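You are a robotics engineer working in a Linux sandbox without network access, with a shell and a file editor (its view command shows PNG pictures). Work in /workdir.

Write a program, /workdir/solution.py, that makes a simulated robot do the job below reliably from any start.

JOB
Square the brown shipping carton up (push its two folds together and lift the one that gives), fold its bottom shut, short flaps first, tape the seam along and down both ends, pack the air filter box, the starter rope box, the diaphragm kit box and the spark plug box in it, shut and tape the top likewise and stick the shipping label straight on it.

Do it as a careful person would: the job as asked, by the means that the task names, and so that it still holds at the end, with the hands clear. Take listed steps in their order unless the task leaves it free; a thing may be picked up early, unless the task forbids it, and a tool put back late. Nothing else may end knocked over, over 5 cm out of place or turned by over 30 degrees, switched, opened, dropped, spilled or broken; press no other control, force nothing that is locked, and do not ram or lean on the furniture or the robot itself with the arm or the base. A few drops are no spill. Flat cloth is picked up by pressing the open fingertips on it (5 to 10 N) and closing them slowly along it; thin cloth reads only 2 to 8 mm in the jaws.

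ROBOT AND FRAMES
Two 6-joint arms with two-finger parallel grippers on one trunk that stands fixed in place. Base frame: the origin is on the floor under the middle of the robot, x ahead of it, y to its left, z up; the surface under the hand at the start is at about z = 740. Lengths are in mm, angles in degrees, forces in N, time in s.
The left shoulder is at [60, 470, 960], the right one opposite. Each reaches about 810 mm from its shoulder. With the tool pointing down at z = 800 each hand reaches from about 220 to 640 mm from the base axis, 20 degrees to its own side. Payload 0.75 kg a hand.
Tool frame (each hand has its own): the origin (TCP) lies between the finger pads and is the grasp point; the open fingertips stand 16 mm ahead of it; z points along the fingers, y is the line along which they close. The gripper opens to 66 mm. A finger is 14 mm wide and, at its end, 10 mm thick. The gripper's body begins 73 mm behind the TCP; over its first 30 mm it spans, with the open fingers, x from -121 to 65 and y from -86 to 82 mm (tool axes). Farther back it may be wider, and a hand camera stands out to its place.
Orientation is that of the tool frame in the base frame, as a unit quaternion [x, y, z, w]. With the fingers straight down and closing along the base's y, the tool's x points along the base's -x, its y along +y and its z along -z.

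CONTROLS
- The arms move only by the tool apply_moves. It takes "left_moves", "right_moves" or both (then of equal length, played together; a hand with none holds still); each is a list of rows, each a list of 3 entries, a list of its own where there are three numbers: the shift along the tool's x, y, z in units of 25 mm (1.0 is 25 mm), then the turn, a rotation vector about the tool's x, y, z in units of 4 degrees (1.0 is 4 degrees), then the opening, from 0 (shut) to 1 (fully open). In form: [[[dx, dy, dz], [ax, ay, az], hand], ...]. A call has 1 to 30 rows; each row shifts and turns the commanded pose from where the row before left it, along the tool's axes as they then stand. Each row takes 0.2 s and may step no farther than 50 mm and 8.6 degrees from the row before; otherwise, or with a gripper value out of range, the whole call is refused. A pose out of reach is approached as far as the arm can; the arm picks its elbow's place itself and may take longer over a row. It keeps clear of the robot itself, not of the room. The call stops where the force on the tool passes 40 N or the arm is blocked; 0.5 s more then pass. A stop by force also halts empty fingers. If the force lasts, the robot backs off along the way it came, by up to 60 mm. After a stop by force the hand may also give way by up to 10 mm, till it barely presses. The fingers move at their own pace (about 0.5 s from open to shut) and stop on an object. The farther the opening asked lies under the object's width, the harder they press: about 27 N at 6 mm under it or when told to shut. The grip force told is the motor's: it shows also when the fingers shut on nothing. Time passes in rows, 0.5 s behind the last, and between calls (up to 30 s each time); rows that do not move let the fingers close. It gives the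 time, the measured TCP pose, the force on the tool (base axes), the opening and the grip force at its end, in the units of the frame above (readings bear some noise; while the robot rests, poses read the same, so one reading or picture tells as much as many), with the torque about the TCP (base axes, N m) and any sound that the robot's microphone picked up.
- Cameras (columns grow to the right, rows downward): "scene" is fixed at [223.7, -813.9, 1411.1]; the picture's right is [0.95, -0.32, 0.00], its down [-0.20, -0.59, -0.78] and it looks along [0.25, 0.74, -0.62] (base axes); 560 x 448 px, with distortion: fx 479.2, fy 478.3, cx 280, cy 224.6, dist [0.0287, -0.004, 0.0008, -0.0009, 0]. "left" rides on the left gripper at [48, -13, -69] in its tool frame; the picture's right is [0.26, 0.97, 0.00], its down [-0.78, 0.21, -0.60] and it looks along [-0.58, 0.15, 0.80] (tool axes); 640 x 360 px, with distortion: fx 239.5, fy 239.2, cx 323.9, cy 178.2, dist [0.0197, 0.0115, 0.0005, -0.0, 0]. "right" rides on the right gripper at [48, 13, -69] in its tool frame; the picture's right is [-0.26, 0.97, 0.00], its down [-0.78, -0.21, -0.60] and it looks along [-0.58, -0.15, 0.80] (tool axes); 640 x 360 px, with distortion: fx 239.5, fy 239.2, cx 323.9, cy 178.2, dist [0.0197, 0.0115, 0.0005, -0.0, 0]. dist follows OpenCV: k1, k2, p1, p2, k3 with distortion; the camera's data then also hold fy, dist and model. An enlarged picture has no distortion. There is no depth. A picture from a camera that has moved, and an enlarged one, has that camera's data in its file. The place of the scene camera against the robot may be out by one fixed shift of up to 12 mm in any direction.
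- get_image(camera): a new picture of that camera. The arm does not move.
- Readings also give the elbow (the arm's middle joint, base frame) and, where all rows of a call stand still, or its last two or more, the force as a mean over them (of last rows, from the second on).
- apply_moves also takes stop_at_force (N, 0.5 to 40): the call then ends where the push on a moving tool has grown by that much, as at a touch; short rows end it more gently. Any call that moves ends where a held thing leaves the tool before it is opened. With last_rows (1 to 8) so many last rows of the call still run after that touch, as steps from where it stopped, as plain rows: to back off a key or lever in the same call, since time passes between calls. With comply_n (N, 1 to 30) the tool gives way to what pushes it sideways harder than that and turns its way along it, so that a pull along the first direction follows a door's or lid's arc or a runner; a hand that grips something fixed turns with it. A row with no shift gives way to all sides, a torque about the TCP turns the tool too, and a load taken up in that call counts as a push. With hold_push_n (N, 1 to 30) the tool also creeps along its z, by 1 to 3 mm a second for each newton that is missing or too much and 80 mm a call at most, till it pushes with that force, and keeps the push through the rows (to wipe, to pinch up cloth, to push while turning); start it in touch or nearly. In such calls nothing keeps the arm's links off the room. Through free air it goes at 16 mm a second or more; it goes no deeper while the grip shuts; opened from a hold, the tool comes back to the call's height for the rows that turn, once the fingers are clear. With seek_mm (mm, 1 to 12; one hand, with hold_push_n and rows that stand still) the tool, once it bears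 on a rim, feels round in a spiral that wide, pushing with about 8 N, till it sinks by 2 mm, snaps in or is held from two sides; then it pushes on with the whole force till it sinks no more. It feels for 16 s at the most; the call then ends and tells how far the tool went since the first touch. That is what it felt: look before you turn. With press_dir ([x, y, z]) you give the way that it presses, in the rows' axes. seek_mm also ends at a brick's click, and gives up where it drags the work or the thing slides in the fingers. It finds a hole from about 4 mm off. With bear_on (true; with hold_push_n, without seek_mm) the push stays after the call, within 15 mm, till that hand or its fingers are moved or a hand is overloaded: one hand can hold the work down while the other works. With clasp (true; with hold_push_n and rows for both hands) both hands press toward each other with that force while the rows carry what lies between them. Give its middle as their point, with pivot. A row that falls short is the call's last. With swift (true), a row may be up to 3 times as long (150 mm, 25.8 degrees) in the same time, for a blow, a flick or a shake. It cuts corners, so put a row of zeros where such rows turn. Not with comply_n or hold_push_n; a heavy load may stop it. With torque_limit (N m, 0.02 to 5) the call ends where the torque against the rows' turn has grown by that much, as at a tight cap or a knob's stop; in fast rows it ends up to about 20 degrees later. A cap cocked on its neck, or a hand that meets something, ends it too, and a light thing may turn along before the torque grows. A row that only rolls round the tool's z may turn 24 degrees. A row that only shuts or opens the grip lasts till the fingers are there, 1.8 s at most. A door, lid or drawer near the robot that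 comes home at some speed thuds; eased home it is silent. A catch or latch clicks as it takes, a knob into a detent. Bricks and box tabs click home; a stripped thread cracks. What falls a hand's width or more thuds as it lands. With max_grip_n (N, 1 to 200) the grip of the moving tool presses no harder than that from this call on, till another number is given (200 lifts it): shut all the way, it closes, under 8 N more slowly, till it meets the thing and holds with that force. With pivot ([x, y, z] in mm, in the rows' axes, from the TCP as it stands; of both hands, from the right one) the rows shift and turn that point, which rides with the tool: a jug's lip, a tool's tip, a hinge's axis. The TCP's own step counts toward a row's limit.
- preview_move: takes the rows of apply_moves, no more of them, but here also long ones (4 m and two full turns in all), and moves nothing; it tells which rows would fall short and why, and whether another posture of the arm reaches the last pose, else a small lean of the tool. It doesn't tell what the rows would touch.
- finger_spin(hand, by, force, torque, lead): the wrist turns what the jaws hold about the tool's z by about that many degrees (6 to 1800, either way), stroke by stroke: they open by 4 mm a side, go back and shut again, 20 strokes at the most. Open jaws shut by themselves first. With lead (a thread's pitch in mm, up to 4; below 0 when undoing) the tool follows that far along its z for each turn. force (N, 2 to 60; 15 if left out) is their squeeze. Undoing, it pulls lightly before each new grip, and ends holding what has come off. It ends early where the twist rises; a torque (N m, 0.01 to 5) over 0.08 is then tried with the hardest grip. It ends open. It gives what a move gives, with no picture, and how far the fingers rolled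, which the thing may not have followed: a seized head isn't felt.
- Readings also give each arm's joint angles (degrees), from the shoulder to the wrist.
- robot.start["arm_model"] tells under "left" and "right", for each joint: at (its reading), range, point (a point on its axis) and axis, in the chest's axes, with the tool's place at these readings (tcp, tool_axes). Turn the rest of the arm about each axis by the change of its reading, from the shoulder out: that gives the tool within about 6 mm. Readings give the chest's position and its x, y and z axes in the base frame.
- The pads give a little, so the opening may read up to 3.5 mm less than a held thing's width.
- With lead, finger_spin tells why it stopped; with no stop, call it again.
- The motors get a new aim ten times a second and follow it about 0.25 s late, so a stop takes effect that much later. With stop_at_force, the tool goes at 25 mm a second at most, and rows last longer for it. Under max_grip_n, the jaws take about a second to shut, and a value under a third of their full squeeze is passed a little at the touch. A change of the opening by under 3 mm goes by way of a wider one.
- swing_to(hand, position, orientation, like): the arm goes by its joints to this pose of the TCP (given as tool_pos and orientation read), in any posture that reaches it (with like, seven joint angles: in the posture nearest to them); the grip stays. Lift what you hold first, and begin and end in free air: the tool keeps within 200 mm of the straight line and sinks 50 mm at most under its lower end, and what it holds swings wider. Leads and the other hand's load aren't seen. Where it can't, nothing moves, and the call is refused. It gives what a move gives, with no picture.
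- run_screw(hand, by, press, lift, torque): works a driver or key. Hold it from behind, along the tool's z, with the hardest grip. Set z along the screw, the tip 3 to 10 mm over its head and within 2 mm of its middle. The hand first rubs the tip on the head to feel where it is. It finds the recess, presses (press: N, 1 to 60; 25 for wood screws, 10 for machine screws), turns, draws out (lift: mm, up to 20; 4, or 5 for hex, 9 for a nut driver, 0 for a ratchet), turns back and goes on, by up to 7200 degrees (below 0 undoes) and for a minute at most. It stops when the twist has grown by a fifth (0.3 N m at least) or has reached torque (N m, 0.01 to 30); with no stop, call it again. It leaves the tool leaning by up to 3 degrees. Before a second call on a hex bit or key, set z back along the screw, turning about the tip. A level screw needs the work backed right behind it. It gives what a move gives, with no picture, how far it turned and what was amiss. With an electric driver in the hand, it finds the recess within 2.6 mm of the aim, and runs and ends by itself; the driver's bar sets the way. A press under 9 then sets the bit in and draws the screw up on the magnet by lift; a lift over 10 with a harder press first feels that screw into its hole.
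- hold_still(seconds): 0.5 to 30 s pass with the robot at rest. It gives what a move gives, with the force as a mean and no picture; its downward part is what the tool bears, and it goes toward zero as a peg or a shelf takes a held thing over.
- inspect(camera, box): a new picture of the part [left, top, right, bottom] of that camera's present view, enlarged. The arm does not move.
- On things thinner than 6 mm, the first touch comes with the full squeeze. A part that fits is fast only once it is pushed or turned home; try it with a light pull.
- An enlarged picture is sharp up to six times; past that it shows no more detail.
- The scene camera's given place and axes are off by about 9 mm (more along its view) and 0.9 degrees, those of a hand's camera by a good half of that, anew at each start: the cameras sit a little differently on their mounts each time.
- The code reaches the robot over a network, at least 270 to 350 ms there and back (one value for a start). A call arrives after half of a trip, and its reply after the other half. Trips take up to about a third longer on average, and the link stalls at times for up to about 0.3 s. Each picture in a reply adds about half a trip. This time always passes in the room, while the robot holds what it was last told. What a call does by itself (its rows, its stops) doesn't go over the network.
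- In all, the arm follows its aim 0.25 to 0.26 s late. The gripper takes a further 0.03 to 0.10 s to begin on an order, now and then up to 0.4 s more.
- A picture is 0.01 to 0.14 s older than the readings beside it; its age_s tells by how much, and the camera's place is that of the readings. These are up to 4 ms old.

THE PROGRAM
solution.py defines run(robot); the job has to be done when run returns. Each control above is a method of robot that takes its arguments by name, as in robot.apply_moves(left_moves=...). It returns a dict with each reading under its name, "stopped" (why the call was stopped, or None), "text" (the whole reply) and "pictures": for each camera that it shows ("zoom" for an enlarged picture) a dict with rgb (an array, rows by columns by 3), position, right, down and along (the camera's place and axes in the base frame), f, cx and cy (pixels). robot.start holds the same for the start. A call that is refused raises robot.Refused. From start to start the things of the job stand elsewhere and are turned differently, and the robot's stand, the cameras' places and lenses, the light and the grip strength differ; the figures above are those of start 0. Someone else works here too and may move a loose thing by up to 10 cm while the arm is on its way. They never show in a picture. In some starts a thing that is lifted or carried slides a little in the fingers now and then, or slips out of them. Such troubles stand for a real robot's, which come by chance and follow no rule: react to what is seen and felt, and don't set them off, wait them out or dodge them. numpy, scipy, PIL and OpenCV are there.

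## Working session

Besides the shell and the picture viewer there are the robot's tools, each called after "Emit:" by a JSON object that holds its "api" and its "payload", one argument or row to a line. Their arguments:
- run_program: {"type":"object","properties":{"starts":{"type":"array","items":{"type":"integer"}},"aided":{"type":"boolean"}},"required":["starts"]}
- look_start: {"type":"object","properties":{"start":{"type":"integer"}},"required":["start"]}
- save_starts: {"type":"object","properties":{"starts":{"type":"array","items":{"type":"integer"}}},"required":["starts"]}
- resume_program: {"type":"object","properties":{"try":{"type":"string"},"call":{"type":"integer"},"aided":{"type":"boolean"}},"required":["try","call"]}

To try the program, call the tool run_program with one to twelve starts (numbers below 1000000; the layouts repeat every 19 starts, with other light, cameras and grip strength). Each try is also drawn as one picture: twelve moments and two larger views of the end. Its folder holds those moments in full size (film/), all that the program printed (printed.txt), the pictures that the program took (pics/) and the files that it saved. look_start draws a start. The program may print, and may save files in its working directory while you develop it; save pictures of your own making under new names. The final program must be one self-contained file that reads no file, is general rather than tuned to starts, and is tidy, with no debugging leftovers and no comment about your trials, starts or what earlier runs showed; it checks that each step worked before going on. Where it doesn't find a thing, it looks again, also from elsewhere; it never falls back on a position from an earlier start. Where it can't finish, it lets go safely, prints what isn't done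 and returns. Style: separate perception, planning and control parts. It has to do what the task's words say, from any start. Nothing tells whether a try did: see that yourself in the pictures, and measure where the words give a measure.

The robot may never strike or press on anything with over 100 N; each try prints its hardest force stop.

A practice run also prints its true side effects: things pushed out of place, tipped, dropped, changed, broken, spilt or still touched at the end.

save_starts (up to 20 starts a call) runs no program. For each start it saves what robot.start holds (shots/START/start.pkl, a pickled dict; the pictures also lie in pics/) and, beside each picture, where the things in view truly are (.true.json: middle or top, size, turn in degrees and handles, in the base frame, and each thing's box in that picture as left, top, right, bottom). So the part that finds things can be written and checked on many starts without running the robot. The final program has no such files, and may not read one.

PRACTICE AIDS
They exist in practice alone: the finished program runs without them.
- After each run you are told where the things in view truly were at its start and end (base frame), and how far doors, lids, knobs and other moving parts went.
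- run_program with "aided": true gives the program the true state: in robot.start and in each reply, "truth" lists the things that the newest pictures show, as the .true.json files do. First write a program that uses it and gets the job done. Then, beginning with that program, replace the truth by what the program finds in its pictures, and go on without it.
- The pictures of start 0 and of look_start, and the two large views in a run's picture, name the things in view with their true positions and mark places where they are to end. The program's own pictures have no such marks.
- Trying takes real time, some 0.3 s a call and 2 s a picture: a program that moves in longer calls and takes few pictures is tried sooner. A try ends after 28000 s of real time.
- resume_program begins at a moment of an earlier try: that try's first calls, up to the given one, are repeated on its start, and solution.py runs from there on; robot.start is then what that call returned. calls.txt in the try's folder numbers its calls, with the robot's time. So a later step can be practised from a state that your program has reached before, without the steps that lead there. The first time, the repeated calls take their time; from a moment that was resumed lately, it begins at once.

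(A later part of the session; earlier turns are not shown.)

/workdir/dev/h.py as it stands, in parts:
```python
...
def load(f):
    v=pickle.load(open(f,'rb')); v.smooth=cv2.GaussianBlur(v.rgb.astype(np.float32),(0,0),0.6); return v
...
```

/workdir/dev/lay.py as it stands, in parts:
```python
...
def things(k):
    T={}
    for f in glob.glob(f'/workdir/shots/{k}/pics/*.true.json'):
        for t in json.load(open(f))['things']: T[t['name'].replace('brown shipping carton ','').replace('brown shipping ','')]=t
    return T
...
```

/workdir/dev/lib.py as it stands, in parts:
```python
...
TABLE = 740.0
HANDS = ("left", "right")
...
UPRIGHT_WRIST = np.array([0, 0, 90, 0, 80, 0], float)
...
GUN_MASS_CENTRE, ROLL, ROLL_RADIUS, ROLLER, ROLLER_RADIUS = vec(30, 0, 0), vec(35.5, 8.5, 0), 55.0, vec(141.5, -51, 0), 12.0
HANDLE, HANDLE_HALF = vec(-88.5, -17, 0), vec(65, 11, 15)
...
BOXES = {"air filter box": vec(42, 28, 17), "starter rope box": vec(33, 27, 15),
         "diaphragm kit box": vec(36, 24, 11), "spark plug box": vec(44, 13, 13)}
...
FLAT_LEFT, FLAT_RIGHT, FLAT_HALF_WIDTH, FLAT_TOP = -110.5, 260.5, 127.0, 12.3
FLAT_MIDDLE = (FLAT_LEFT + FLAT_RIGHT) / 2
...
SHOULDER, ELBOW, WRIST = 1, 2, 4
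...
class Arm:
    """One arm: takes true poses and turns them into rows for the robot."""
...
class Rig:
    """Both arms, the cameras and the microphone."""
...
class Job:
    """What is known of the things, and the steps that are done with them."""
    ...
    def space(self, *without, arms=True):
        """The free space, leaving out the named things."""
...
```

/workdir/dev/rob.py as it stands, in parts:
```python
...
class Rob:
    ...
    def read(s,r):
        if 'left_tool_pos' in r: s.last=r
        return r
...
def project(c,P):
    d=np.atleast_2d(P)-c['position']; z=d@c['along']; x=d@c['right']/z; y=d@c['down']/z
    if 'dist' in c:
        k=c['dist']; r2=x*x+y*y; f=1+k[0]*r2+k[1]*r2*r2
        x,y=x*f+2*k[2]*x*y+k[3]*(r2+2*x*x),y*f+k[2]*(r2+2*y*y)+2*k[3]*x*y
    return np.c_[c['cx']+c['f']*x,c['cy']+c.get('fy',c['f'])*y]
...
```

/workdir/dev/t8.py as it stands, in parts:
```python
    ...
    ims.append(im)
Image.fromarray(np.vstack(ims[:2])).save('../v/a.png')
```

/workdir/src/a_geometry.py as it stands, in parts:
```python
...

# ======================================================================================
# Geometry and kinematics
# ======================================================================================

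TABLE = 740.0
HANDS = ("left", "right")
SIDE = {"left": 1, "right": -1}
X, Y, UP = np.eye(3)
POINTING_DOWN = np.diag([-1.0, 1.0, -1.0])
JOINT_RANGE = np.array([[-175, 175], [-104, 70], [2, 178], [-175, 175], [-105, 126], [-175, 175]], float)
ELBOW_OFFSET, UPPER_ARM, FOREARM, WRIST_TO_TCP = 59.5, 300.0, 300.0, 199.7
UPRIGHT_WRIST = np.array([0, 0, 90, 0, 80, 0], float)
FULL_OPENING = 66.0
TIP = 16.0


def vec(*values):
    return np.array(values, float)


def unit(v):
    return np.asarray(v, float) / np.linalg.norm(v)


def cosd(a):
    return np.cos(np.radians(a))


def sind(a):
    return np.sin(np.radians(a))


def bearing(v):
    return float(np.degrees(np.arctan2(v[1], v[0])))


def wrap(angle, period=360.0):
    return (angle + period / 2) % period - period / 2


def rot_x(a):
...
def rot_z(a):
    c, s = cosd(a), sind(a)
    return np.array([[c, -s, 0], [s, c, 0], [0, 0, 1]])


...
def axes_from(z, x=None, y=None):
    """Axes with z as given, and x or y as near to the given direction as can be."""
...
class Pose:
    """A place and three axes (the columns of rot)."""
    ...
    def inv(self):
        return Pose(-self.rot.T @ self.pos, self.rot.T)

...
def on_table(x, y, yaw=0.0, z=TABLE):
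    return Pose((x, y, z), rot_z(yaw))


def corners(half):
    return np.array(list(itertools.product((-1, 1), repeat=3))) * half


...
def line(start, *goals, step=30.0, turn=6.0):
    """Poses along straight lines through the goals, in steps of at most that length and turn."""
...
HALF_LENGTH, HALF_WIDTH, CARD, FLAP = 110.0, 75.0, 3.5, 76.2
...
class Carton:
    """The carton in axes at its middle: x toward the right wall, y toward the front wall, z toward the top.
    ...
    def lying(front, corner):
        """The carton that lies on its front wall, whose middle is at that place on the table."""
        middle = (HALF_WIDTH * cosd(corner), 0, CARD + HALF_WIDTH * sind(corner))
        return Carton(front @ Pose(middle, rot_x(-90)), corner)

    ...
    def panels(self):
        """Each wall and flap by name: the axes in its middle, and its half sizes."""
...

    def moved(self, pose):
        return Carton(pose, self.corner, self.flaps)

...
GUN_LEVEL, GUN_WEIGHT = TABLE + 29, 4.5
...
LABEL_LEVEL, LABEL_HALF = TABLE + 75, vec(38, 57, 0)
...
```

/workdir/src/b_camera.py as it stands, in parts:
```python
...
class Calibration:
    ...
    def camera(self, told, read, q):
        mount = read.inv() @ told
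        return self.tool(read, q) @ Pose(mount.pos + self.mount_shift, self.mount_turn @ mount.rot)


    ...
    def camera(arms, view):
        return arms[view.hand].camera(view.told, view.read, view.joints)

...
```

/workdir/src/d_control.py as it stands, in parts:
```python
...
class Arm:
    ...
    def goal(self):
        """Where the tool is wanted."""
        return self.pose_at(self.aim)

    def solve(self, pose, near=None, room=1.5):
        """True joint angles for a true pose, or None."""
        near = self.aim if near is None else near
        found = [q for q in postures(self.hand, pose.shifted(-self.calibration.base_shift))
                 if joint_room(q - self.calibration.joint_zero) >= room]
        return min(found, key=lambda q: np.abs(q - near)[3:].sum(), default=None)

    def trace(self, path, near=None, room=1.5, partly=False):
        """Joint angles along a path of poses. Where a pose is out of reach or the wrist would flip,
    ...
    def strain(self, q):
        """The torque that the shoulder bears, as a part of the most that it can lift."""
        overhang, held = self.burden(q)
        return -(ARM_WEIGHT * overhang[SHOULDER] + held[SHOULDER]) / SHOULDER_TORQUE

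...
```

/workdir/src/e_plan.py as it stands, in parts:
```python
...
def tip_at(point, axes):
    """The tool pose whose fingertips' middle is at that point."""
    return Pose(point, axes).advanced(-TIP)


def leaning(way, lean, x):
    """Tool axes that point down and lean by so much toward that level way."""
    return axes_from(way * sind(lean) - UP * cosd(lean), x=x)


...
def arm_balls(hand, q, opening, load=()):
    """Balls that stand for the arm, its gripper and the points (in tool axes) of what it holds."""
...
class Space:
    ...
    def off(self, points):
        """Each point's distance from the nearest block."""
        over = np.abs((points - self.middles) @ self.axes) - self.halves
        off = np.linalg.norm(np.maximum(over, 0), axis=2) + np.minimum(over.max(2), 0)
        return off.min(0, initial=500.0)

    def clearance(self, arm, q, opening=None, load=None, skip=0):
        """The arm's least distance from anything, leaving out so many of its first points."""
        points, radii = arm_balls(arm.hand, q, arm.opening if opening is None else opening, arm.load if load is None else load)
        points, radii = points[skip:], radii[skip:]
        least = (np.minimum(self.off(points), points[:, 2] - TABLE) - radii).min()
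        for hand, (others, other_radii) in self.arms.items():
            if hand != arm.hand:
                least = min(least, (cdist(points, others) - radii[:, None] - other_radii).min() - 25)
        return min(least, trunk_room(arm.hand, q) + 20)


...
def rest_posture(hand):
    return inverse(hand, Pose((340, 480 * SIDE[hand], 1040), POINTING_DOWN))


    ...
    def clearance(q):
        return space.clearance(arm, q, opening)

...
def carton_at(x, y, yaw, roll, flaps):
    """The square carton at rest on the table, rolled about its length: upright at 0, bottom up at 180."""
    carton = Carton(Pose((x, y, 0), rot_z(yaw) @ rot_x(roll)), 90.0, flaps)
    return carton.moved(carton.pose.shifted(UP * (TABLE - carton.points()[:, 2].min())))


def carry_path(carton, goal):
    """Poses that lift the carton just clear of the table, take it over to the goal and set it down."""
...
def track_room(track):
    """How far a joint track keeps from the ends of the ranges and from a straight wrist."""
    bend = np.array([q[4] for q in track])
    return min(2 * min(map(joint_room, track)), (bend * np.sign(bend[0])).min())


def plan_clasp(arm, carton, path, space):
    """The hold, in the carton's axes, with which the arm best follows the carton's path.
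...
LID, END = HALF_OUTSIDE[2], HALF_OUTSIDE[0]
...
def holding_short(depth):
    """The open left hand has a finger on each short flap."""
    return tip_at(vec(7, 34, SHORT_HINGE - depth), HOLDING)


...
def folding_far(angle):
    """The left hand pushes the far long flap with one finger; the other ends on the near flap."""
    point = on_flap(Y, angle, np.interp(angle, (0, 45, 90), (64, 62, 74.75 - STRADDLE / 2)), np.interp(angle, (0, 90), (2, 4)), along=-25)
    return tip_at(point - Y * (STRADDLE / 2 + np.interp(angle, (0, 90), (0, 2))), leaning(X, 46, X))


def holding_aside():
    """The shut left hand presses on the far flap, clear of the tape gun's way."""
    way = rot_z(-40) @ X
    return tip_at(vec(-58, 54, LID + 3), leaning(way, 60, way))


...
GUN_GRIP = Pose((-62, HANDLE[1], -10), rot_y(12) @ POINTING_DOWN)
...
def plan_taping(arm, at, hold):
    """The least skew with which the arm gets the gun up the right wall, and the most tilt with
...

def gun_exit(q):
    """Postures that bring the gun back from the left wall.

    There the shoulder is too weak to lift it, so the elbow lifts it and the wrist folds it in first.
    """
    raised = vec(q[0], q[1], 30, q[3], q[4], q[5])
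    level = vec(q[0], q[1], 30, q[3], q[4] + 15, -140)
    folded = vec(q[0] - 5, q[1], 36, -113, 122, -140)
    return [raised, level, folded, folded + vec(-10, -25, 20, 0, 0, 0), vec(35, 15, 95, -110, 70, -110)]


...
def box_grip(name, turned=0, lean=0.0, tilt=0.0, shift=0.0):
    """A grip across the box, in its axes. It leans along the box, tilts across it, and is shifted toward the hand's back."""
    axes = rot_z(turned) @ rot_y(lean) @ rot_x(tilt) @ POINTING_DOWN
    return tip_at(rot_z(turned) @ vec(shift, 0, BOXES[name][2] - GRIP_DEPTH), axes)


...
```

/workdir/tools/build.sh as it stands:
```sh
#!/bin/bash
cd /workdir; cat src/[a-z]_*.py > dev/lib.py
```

View /workdir/v/a.png

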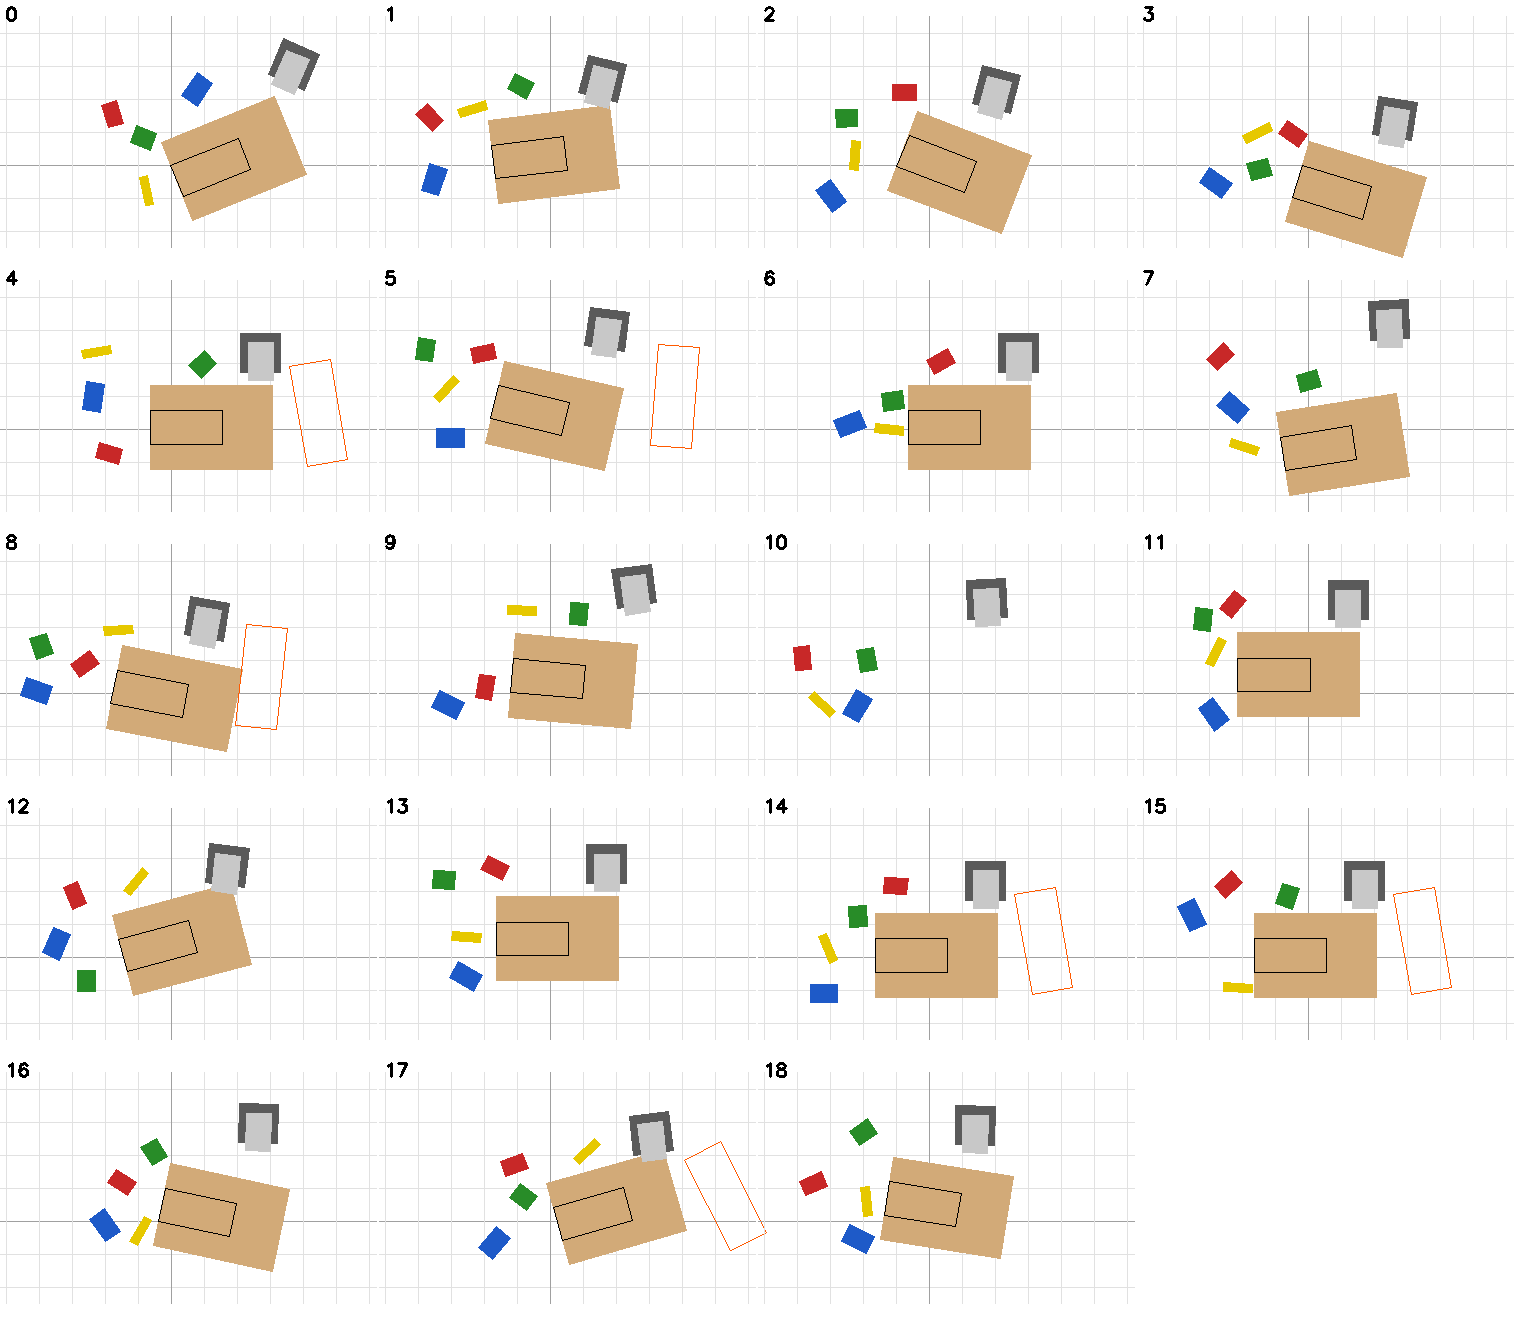

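```bash
cd /workdir; cut -c1-190 runs/027*/printed.txt; cut -c1-190 runs/028*/printed.txt; cd dev; python3 - <<'E'
from lay import *
for k in range(19):
    T=things(k); print(k,[ (T[n]['centre'],T[n]['yaw']) for n in ('carton leaflet','red tape gun') if n in T],end='; ')
E
```

```text
resumed 025_start14/ck_near2.pkl
25 12 [-114.1    3.6][260.5   1. ] d374.7 rW=2 l  t0 | [-114.3    4.1][256.5  33.1] d371.9 rW=13   t0
25 8 [-114.9    3.4][260.6   0.9] d375.5 rW=2 l  t0 | [-114.8    4.2][258.7  31.9] d374.5 rW=2 l  t4
18 16 [-111.3    3.8][262.2   0.6] d373.6 rW=2 l  t0 | [-111.7    4.3][260.5  30.8] d373.1 rW=2 l  t5
32 16 [-108.7    3.9][264.3   2.6] d373.1 rW=2 l  t0 | [-109.2    4. ][260.1  33.7] d370.6 rW=14   t0
25 18 [-113.2    3.6][260.8   1.2] d374.0 rW=2 l  t0 | [-113.1    4.2][256.2  34.2] d370.6 rW=14   t0
20 [-69.1  -0.6  29.6] [249.   -0.1  55.6] [ 0.3 18.6  7.5] [  4.8 -10.    1. ] rW=23   c[408, 60, 742] y-90 t0
32 [-73.    0.1  37.1] [237.3   0.8  79.2] [-2.1 10.6  9.5] [ 3.7 -7.  -1.1] rW=34   c[410, 58, 743] y-90 t1
44 [-79.6   1.   44.4] [220.6   3.1  97.6] [-1.8  9.   9.1] [-0.6 -8.1  5.8] rW=43   c[411, 59, 743] y-90 t1
56 [-88.2   4.9  51.5] [202.    5.1 112.5] [0.5 8.  0.7] [-0.6 -8.4  3.5] rW=52   c[414, 62, 745] y-90 t2
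88 [-118.8    4.9   64.7] [124.    5.7 146.3] [0.1 6.3 2.9] [-4.7 -8.6  8.4] rW=81   c[415, 68, 742] y-90 t0
120 [-143.2   -2.6   58.7] [ 46.6  -0.3 122.4] [-0.3  1.1  4.5] [-3.4 -6.4  3.4] rW=124  c[409, 48, 744] y-90 t1
70 [-93.2   3.3  63.6] [164.1   0.8 133. ] [-1.4  1.1 -2.7] [ 5.   1.3 -3.2] rW=72   c[412, 52, 742] y-90 t0
rest K[412.   28.7 815.1] yaw-90.5 Z[57. -1.  0.] th72 B[l-0 r-0 f0 b0] T[l0 r0 f0 b0]
130 [-148.6    4.5   64.5] [ 33.4   5.1 108.5] [-4.6 -0.4 23.2] [ -7.4 -17.4   7.8] rW=135  c[415, 46, 750] y-89 t4
70 [-92.8   3.1  64.1] [162.9  -0.1 131.8] [-0.7  0.3 -3.7] [ 3.7  2.9 -3.8] rW=73   c[413, 50, 742] y-90 t0
rest K[412.8  28.5 815.5] yaw-89.9 Z[57.  0.  0.] th73 B[l-0 r-0 f0 b0] T[l0 r0 f0 b0]
140 [-161.7   17.7   65.8] [ 20.3  17.5 107.4] [-4.5 -0.3 33.3] [-12.1 -30.4  21.4] rW=135  c[430, 60, 750] y-89 t4
70 [-93.4   2.   61.8] [162.8   0.2 132.9] [-0.4  0.1 -3.2] [ 4.   1.4 -3.9] rW=73   c[413, 50, 742] y-90 t0
rest K[412.8  28.5 815.5] yaw-89.9 Z[57.  0.  0.] th73 B[l-0 r-0 f1 b0] T[l0 r0 f0 b0]
70 [-117.4    1.9   69. ] [186.8   0.7 124.4] [ 3.9 -1.  -4.8] [1.2 0.4 1.6] rW=73   c[413, 50, 742] y-90 t0
CK sq 027_start14 call 118 t 226.1
resumed 027_start14/ck_sq.pkl
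0 [-0.1  1.8  0.4] [-3.6 -6.2  2.4] rW=128  c[416, 51, 745] y-88 t2
rest K[416.   43.3 818.2] yaw-89.5 Z[57.  1.  0.] th84 B[l-0 r-0 f1 b0] T[l0 r-0 f0 b0]
rest K[416.   43.3 818.2] yaw-89.5 Z[57.  1.  0.] th84 B[l-0 r-0 f1 b0] T[l0 r-0 f0 b0]
5 [0.7 1.9 3.7] [-3.1 -6.   2.4] rW=129  c[419, 49, 746] y-88 t1
rest K[418.   42.2 818.2] yaw-89.5 Z[57.  0.  0.] th84 B[l-0 r-0 f1 b0] T[l0 r-0 f0 b0]
rest K[418.   42.2 818.2] yaw-89.5 Z[57.  0.  0.] th84 B[l-0 r-0 f1 b0] T[l0 r-0 f0 b0]
20 [0.1 2.4 3.9] [-2.4 -4.9  1.8] rW=130  c[416, 49, 746] y-89 t2
rest K[420.1  42.1 818.5] yaw-89.4 Z[57.  1. -0.] th84 B[l-0 r-0 f1 b0] T[l0 r-0 f0 b0]
rest K[420.1  42.1 818.5] yaw-89.4 Z[57.  1. -0.] th84 B[l-0 r-0 f1 b0] T[l0 r-0 f0 b0]
CK sq2 028_start14 call 143 t 321.2
clasp K[421.6  44.  818.5] yaw-89.1 Z[57.  1.  0.] th89 B[l-0 r-0 f1 b0] T[l0 r-0 f0 b0] [-4.2 12.8  2.9] [ -1.6 -12.3   2. ]
air K[420.   14.6 877.9] yaw-92.1 Z[  0.  -0. -57.] th93 B[l-0 r-0 f1 b0] T[l0 r-0 f0 b0] [-4.5 13.7  2.6] [ -5.4 -12.7   2. ]
 t=334.5 l p[458.7 143.  877.9] d[3.7 3.5 0.9] r[-0.   0.1  0.7] F[-4.5 13.7  2.6] w40.4 
 t=334.5 r p[ 450.5 -117.   875.2] d[-4.5  2.5 -1.8] r[-0.1  0.2  0.7] F[ -5.4 -12.7   2. ] w39.9 
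down K[419.9  14.1 870.2] yaw-92.0 Z[  0.  -0. -57.] th93 B[l-0 r-0 f1 b0] T[l0 r-0 f0 b0]
free K[419.8  14.2 866.4] yaw-91.2 Z[  0.  -0. -57.] th91 B[l-0 r-0 f1 b0] T[l0 r-0 f0 b0]
CK up 028_start14 call 156 t 340.9
0 []; 1 []; 2 []; 3 []; 4 [([449.0, -446.0, 769.0], 10.0)]; 5 [([498.0, -377.0, 769.0], -5.0)]; 6 []; 7 []; 8 [([449.0, -273.0, 769.0], -6.0)]; 9 []; 10 []; 11 []; 12 []; 13 []; 14 [([449.0, -346.0, 769.0], 10.0)]; 15 [([449.0, -346.0, 769.0], 10.0)]; 16 []; 17 [([475.0, -530.0, 769.0], 27.0)]; 18 []; 
```

```bash
cd /workdir/dev; cat > t_box.py <<'E'
from lay import *
from h import *
st=pickle.load(open('/workdir/shots/14/start.pkl','rb')); A={h:Arm(h,st) for h in HANDS}
for k in range(19):
    T=things(k); o=[]
    for n in BOXES:
        P=on_table(*T[n]['centre'][:2],T[n]['yaw'],TABLE+BOXES[n][2]); best={}
        for h in HANDS:
            c=[]
            for turned in(0,180):
              for lean in range(-60,61,10):
                for tilt in range(-25,26,5):
                  for shift in(-15,0,15):
                    g=P@box_grip(n,turned,lean,tilt,shift); q=A[h].solve(g,UPRIGHT_WRIST,4)
                    if q is not None and q[2]>36 and abs(q[4])>12: c.append((abs(tilt)*4+abs(lean)+abs(shift)/5,lean,tilt,shift,round(A[h].strain(q),2)))
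            if c: best[h]=min(c)
        if best.get('left',[99])[0]>3: o.append(f"{n[:3]}{P.pos[:2].astype(int)} "+' '.join(f"{h[0]}{[float(x) for x in b[1:]]}" for h,b in best.items()))
    print(k,' | '.join(o))
E
python3 t_box.py
```

```text
0 air[629 -78] r[-10.0, 25.0, -15.0, 0.91]
1 sta[638  90] 
2 dia[619  77] l[-30.0, 15.0, 0.0, 0.9]
3 dia[494  47] l[0.0, -5.0, 0.0, 0.87] r[-20.0, 0.0, -15.0, 0.9]
4 sta[595 -95] r[0.0, -20.0, 0.0, 0.89] | spa[634 227] l[-20.0, 0.0, 0.0, 0.88]
5 dia[629 203] l[-20.0, 0.0, 0.0, 0.88]
6 dia[604 -34] 
7 sta[545  -1] l[-30.0, 0.0, 0.0, 0.9] r[-20.0, -15.0, -15.0, 0.9]
8 spa[590 161] l[-10.0, 0.0, -15.0, 0.87]
9 sta[639 -85] r[-50.0, 0.0, -15.0, 0.88] | spa[650  86] l[-40.0, 20.0, -15.0, 0.9]
10 
11 dia[668 229] l[-20.0, 0.0, 0.0, 0.89]
12 spa[628 107] l[-20.0, 0.0, -15.0, 0.9]
13 dia[670 168] 
14 dia[615 103] l[-30.0, 10.0, -15.0, 0.89]
15 sta[584  65] l[-20.0, 0.0, -15.0, 0.88]
16 sta[609  53] l[-10.0, -25.0, -15.0, 0.91]
17 dia[569 110] l[-10.0, 0.0, -15.0, 0.87] | spa[ 610 -111] r[0.0, -20.0, 0.0, 0.89]
18 sta[669 200] l[-30.0, 0.0, 0.0, 0.89]
```

```bash
cd /workdir; cp -r src /workdir/dev/src_bak_1; python3 - <<'E'
p='src/e_plan.py'; s=open(p).read()
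s=s.replace('''# ======================================================================================
# Planning: carrying the carton between both hands''','''# ======================================================================================
# Planning: raising the flat carton. Poses are in its axes.
# ======================================================================================

BRACE_OPENING, OVERBEND = 45.0, 131
LOWER_TIP, UPPER_TIP = vec(0, BRACE_OPENING / 2, TIP), vec(0, -BRACE_OPENING / 2 - 6, TIP)
FLAT_BLOCK = Pose((FLAT_MIDDLE, 0, FLAT_TOP / 2)), vec(FLAT_RIGHT - FLAT_MIDDLE, FLAT_HALF_WIDTH, FLAT_TOP / 2)


def flat_level(x):
    return np.interp(x, (FLAT_LEFT, 40), (2 * CARD, FLAT_TOP))


def sliding(hand):
    """The open hand presses on its end of the flat carton."""
    x = -65 if hand == "left" else 205
    return tip_at(vec(x, 0, flat_level(x) + 1), leaning(SIDE[hand] * X, 25, -SIDE[hand] * X))


def on_end_wall(side, corner, radius, off):
    """A point so far up the left (-1) or right (1) wall, and so far outside it."""
    return vec(side * (HALF_LENGTH + off * sind(corner)) + radius * cosd(corner), 0,
               CARD + radius * sind(corner) - side * off * cosd(corner))


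def bracing(corner, back=0.0):
    """The open left hand stops the left fold with its lower finger, and later the left wall with the upper."""
    axes = leaning(X, np.interp(corner, (0, 16, 55, 135), (22, 26, 55, 64)), -Y)
    if corner <= 55:
        return Pose((-112 - back, 0, np.interp(corner, (16, 55), (3, 8))), axes) @ Pose(-LOWER_TIP)
    return Pose(on_end_wall(-1, corner, np.interp(corner, (55, 135), (58, 70)), CARD + back), axes) @ Pose(-UPPER_TIP)


def raising(corner, back=0.0, lean=28.0):
    """The shut right hand pushes on the right fold and lifts it."""
    point = on_end_wall(1, corner, np.interp(corner, (20, 50), (152, 138)), np.interp(corner, (0, 20, 50, 90, 120), (2, 4, 7, 5.5, 4.5)))
    return tip_at(point + back * X, leaning(-X, np.interp(corner, (16, 70), (lean, 70)), X))


def raising_room(arms, flat, space):
    """The least room that the carton and the arms have when it is raised there; below 0 if it cannot be."""
    cartons = [Carton.lying(flat, corner) for corner in (0, 10, 20, 30, 45, 90)]
    room = space.off(np.concatenate([carton.rim() for carton in cartons])).min()
    corners_passed = (0, 16, 32, 48, 64, 80, 96, 112, OVERBEND)
    for hand, pose, opening in (("left", bracing, BRACE_OPENING), ("right", raising, 0)):
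        path = [flat @ pose(0, 15)] + [flat @ pose(corner) for corner in corners_passed]
        track = arms[hand].trace(line(path[0], *path, step=60, turn=12), arms[hand].solve(path[0], UPRIGHT_WRIST, -90), room=6)
        if track is None or min(q[ELBOW] for q in track) < 45:
            return -1.0
        room = min(room, track_room(track) * 2, *(space.clearance(arms[hand], q, opening, table=False) for q in track))
    return room


def plan_raising(arms, flat, space):
    """The place nearest to the flat carton's own where there is room to raise it, or the one with the most."""
    shifts = itertools.product(range(-80, 61, 20), range(-40, 121, 20), (0, -8, 8, -16, 16))
    best, most = None, 5.0
    for dx, dy, turn in sorted(shifts, key=lambda shift: np.linalg.norm(np.multiply(shift, (1, 1, 4))))[:250]:
        place = on_table(flat.pos[0] + dx, flat.pos[1] + dy, flat.yaw + turn)
        if place.pos[0] >= min(flat.pos[0], 370):
            room = raising_room(arms, place, space)
            if room > (22 if dx == dy == turn == 0 else 30):
                return place
            if room > most:
                best, most = place, room
    return best


# ======================================================================================
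# Planning: carrying the carton between both hands''')
s=s.replace('''    def clearance(self, arm, q, opening=None, load=None, skip=0):
        """The arm's least distance from anything, leaving out so many of its first points."""
        points, radii = arm_balls(arm.hand, q, arm.opening if opening is None else opening, arm.load if load is None else load)
        points, radii = points[skip:], radii[skip:]
        least = (np.minimum(self.off(points), points[:, 2] - TABLE) - radii).min()
''','''    def clearance(self, arm, q, opening=None, table=True):
        """The arm's least distance from anything."""
        points, radii = arm_balls(arm.hand, q, arm.opening if opening is None else opening, arm.load)
        least = (np.minimum(self.off(points), points[:, 2] - TABLE if table else np.inf) - radii).min()
''')
s=s.replace('''def gun_exit(q):''','''def can_seal(arms, at):
    """Whether both arms reach for shutting and taping the carton that stands so."""
    holds = [arms["left"].solve(at @ pose, UPRIGHT_WRIST) for pose in (holding_short(18), folding_far(90), holding_aside())]
    return all(q is not None and q[ELBOW] > 29 for q in holds) and plan_taping(arms["right"], at, GUN_GRIP.inv()) is not None


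def plan_sealing(arms, roll, flaps, space):
    """The place and turn at which to shut and tape the carton: with room round it, and well within both arms' reach."""
    best, most = None, 0.0
    for x, y, yaw in itertools.product(range(400, 441, 8), range(-44, -11, 8), (-60, -62, -64)):
        carton = carton_at(x, y, yaw, roll, flaps)
        room = min(space.off(carton.rim()).min(), 28)
        if room > most:
            strays = [Pose(carton.pose.pos + size * np.r_[way[:2], 0], rot_z(yaw + 0.45 * size * way[2]))
                      for size in (3, 6, 9) for way in corners(np.ones(3))]
            room *= np.mean([can_seal(arms, at) for at in strays])
        if room > most:
            best, most = (x, y, yaw), room
    return best


def gun_exit(q):''')
s+='''

# ======================================================================================
# Planning: the label
# ======================================================================================

LABEL_PITCH, LABEL_BAR, LABEL_LANE = 30.0, -33.0, -26.0
HELD_LABEL = np.array([(x, y, z) for x in (-38, 38) for y in (-25, 25) for z in (0, 100)], float)


def pinching(roll):
    """The fingers pinch the label's free end, with the camera to one side or the other (1 or -1); in the label's axes."""
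    along = Y * cosd(LABEL_PITCH) - UP * sind(LABEL_PITCH)
    return tip_at(LABEL_BAR * Y - 9 * along, axes_from(along, x=roll * X))


def laying(roll, x, height):
    """The hand holds the label along the lid, so high over it; in the standing carton's axes."""
    return Pose((x, LABEL_LANE, LID + height), axes_from(-X * cosd(LABEL_PITCH) - UP * sind(LABEL_PITCH), x=roll * Y))


def dabbing(x, height=0.0, lane=LABEL_LANE):
    return tip_at(vec(x, lane, LID + 2 + height), leaning(X, 25, X))
'''
open(p,'w').write(s)
p='src/a_geometry.py'; s=open(p).read()
s=s.replace('''    def moved(self, pose):''','''    def rim(self):
        """Points along the edges of all its panels."""
        square = np.concatenate([np.linspace(a, b, 7) for a, b in (((-1, -1), (1, -1)), ((-1, 1), (1, 1)), ((-1, -1), (-1, 1)), ((1, -1), (1, 1)))])
        return np.concatenate([pose @ (np.c_[square, np.ones(len(square))] * half) for pose, half in self.panels().values()])

    def moved(self, pose):''')
open(p,'w').write(s)
E
sh tools/build.sh; cd dev; cat > t_sq.py <<'E'
from lay import *
from h import *
st=pickle.load(open('/workdir/shots/14/start.pkl','rb'))
class Rb: start=st
def layout(k):
    T=things(k); job=Job(Rig(Rb)); 
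    c=T.get('carton',dict(centre=[430,10],yaw=-90)); flat=on_table(*c['centre'][:2],c['yaw'])
    t=T['shipping label']; job.label=on_table(*t['centre'][:2],t['yaw'],LABEL_LEVEL)
    t=T.get('red tape gun',dict(centre=[flat.pos[0]+44,flat.pos[1]-401],yaw=10)); job.gun=on_table(*t['centre'][:2],t['yaw'],GUN_LEVEL)
    job.boxes={n:on_table(*T[n]['centre'][:2],T[n]['yaw'],TABLE+BOXES[n][2]) for n in BOXES}
    for h in HANDS: job.rig.arms[h].aim=rest_posture(h)
    return job,flat
if __name__=='__main__':
  for k in range(19):
    job,flat=layout(k); A=job.rig.arms; sp=job.space(*BOXES,arms=False); t=time.time()
    r0=raising_room(A,flat,sp); P=plan_raising(A,flat,sp); t1=time.time()
    spot=plan_sealing(A,180,None,sp); c=Carton.lying(P,87); goal=carton_at(*spot,180,None); path=carry_path(c,goal.pose)
    pl=[plan_clasp(A[h],c,path,sp) for h in HANDS]; shape=c.moved(Pose()).rim()
    sl=[A[h].solve(f@sliding(h)) for h in HANDS for f in(flat,P)]
    print(k,flat.pos[:2],round(flat.yaw),round(r0),'->',P.pos[:2],round(P.yaw),round(raising_room(A,P,sp)),[q is not None and round(q[2]) for q in sl],spot,round(sp.off(goal.rim()).min()),'path',round(min(sp.off(p@shape).min() for p in path)),[p is not None for p in pl],plan_sealing(A,0,None,sp),round(t1-t,1),round(time.time()-t1,1))
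E
python3 t_sq.py
```

```text
0 [ 392. -119.] -68 -1 -> [372. -39.] -76 32 [72, 95, 95, 106] (400, -36, -64) 235 path 220 [True, True] (400, -36, -64) 4.1 3.8
1 [422.  65.] -83 -16 -> [422. 105.] -99 32 [102, 98, 91, 102] (400, -36, -64) 69 path 45 [True, True] (400, -36, -64) 3.9 3.4
2 [403. -22.] -111 37 -> [403. -22.] -111 37 [70, 70, 133, 133] (400, -36, -64) 58 path 35 [True, True] (400, -36, -64) 0.1 3.3
3 [317. -72.] -107 29 -> [317. -72.] -107 29 [81, 81, 152, 152] (400, -36, -64) 69 path 47 [True, False] (400, -36, -64) 0.1 3.7
4 [405. -45.] -90 -15 -> [405.  -5.] -98 32 [81, 84, 116, 121] (400, -36, -64) 118 path 95 [True, True] (400, -36, -64) 1.6 3.7
5 [456.  62.] -103 33 -> [456.  62.] -103 33 [79, 79, 106, 106] (400, -36, -64) 109 path 73 [True, True] (400, -36, -64) 0.1 3.5
6 [405. -45.] -90 -15 -> [405.  -5.] -98 32 [81, 84, 116, 121] (400, -36, -64) 118 path 95 [True, True] (400, -36, -64) 1.3 3.7
7 [342. -30.] -81 -16 -> [342.  30.] -97 33 [100, 105, 118, 127] (400, -36, -64) 165 path 156 [True, True] (400, -36, -64) 3.2 3.5
8 [397.  66.] -101 -2 -> [377. 146.] -101 33 [97, 112, 115, 104] (400, -28, -64) 24 path 11 [True, True] (400, -28, -64) 4.1 5.0
9 [443.   7.] -95 11 -> [423.  27.] -103 31 [79, 82, 108, 118] (400, -36, -64) 170 path 144 [True, True] (400, -36, -64) 0.9 3.4
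10 [430.  10.] -90 -15 -> [430.  50.] -98 32 [87, 88, 105, 109] (400, -36, -64) 90 path 66 [True, True] (400, -36, -64) 1.4 3.3
11 [455. 105.] -90 -15 -> [455. 145.] -98 32 [96, 95, 85, 87] (400, -36, -64) 79 path 42 [True, True] (400, -36, -64) 1.4 3.3
12 [433.  41.] -75 -16 -> [413. 121.] -83 32 [100, 112, 79, 83] (400, -36, -64) 84 path 68 [True, True] (400, -36, -64) 5.2 3.2
13 [455.  55.] -90 -15 -> [455.  95.] -98 32 [89, 89, 93, 96] (400, -36, -64) 85 path 62 [True, True] (400, -36, -64) 1.4 3.2
14 [405.  55.] -90 -15 -> [405.  95.] -98 32 [100, 101, 105, 107] (400, -36, -64) 41 path 36 [True, True] (400, -36, -64) 1.2 3.4
15 [405.  55.] -90 -15 -> [405.  95.] -98 32 [100, 101, 105, 107] (400, -36, -64) 41 path 36 [True, True] (400, -36, -64) 1.3 3.4
16 [426. -78.] -102 11 -> [426. -78.] -110 30 [55, 44, 127, 134] (400, -36, -64) 153 path 99 [True, True] (400, -36, -64) 0.3 3.2
17 [ 421. -128.] -74 -16 -> [381. -48.] -82 32 [61, 89, 96, 112] (400, -36, -64) 169 path 134 [True, True] (400, -36, -64) 4.8 3.4
18 [451.  21.] -99 11 -> [431.  21.] -107 39 [77, 75, 109, 120] (400, -36, -64) 88 path 57 [True, True] (400, -36, -64) 0.4 3.5
```

```bash
cd /workdir/dev; python3 - <<'E'
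from h import *
ims=[]
for f in sorted(glob.glob('../runs/*/*.view')):
    try: v=load(f)
    except Exception as e: print(f,'old'); continue
    T=getattr(v,'truth',{}); print(f[8:11]+f[f.rindex('/'):-5],end=' ')
    im=cv2.resize(v.rgb[...,::-1],(256,144)); cv2.putText(im,f[8:11]+f[f.rindex('/'):-5],(2,12),0,.45,(0,255,255),1); ims.append(im)
ims+=[ims[0]*0]*(-len(ims)%6)
cv2.imwrite('../v/a.png',cv2.vconcat([cv2.hconcat(ims[k:k+6]) for k in range(0,len(ims),6)]))
E
```

```text
008/c0 008/c1 008/c10 008/c11 008/c12 008/c13 008/c2 008/c3 008/c4 008/c5 008/c6 008/c7 008/c8 008/c9 008/find 008/s0 008/s1 020/above 020/gripped 020/lifted 020/vert 034/ready 034/top 034/up 037/top 037/wall 037/wallz 051/pair 051/pspa 051/psta 051/v1 051/v2 053/lab0 053/lab1 053/v1 058/done 
```

View /workdir/v/a.png

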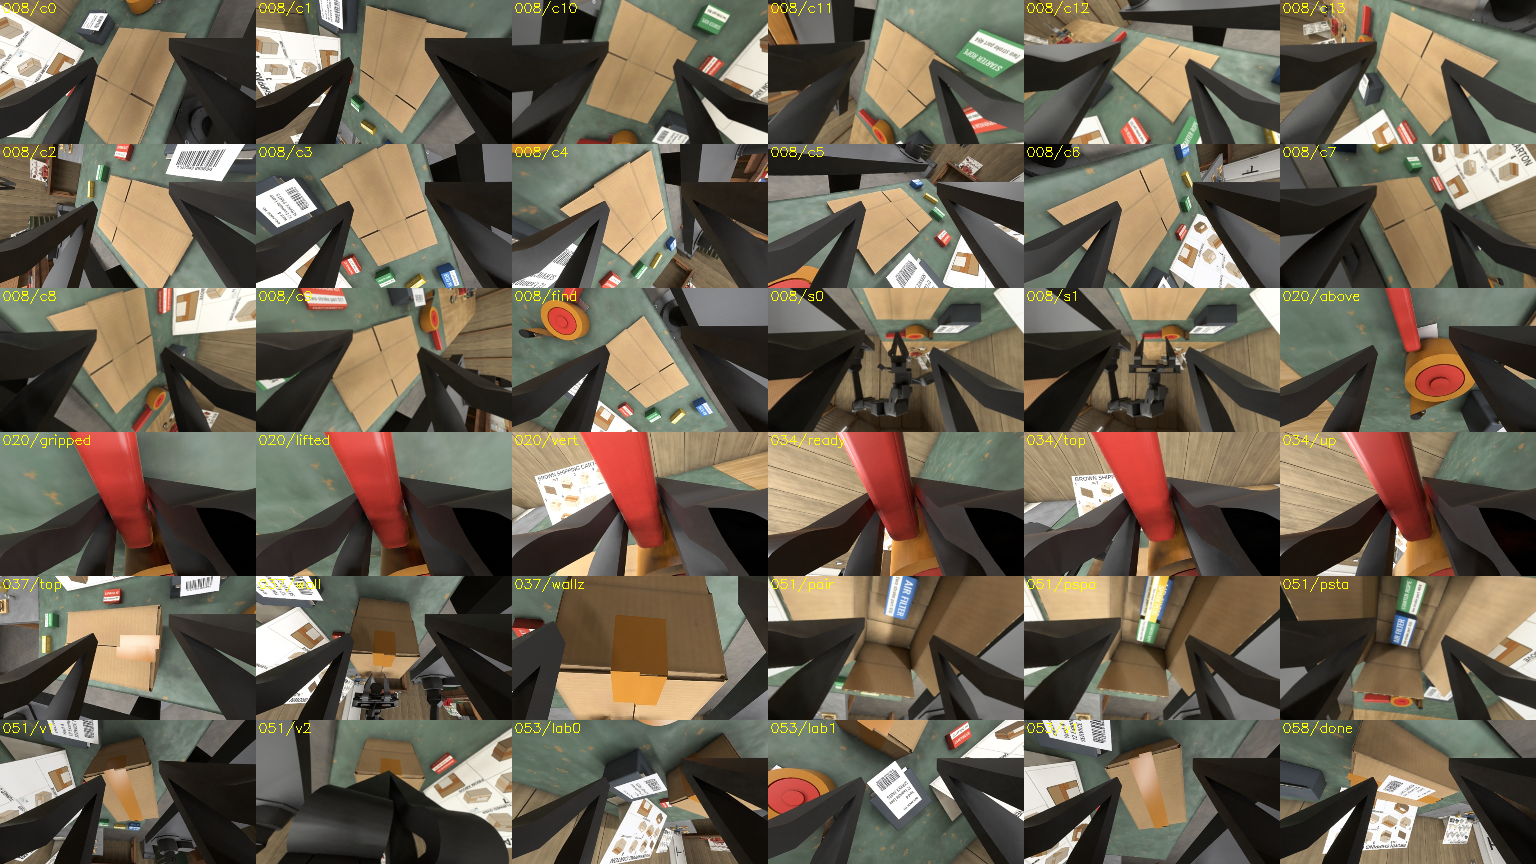

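```bash
cd /workdir/dev; cat >> h.py <<'E'
def cal14():
    d=pickle.load(open('/workdir/runs/056_start14/ck_lspot.pkl','rb')); C={h:d['rig'].arms[h].calibration for h in HANDS}; V={}
    for f in glob.glob('/workdir/runs/008_start14/*.view'):
        v=load(f); v.pose=C[v.hand].camera(v.told,v.read,v.joints); V[os.path.basename(f)[:-5]]=v
    return V
def dots(im,v,pts,col=(255,255,0),s=1):
    for p in v.project(np.reshape(pts,(-1,3))):
        if np.abs(p).max()<3000: cv2.circle(im,tuple(((p+.5)*s).astype(int).tolist()),1,col,-1)
def edges_of(pose,half,n=12):
    c=corners(np.asarray(half,float)); return pose@np.concatenate([np.linspace(c[i],c[i^k],n) for i in range(8) for k in(1,2,4) if i<i^k])
def sheet(ims,cols,size=None):
    if size: ims=[cv2.resize(i,size,interpolation=cv2.INTER_AREA) for i in ims]
    ims=list(ims)+[ims[0]*0]*(-len(ims)%cols); cv2.imwrite('/workdir/v/a.png',cv2.vconcat([cv2.hconcat(ims[k:k+cols]) for k in range(0,len(ims),cols)]))
E
python3 - <<'E'
from h import *
V=cal14(); G=on_table(449,-346,10,769); ims=[]
for v in (load('../runs/020_start14/above.view'),V['find'],V['c11'],V['c13']):
    c=np.clip(v.project(G@vec(30,0,0)),(160,120),(480,240)).astype(int); im=cv2.resize(v.rgb[...,::-1],None,fx=2,fy=2,interpolation=cv2.INTER_CUBIC)
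    a=np.arange(0,360,8); ring=lambda m,r,z: G@(m+np.c_[r*cosd(a),r*sind(a),0*a+z])
    dots(im,v,ring(ROLL,55,24),s=2); dots(im,v,ring(ROLL,36,26),(0,255,0),s=2); dots(im,v,ring(ROLLER,12,29),s=2); dots(im,v,edges_of(G@Pose(HANDLE),HANDLE_HALF),s=2)
    ims.append(im[2*c[1]-240:2*c[1]+240,2*c[0]-320:2*c[0]+320])
sheet(ims,2)
E
```

```text
(no output)
```

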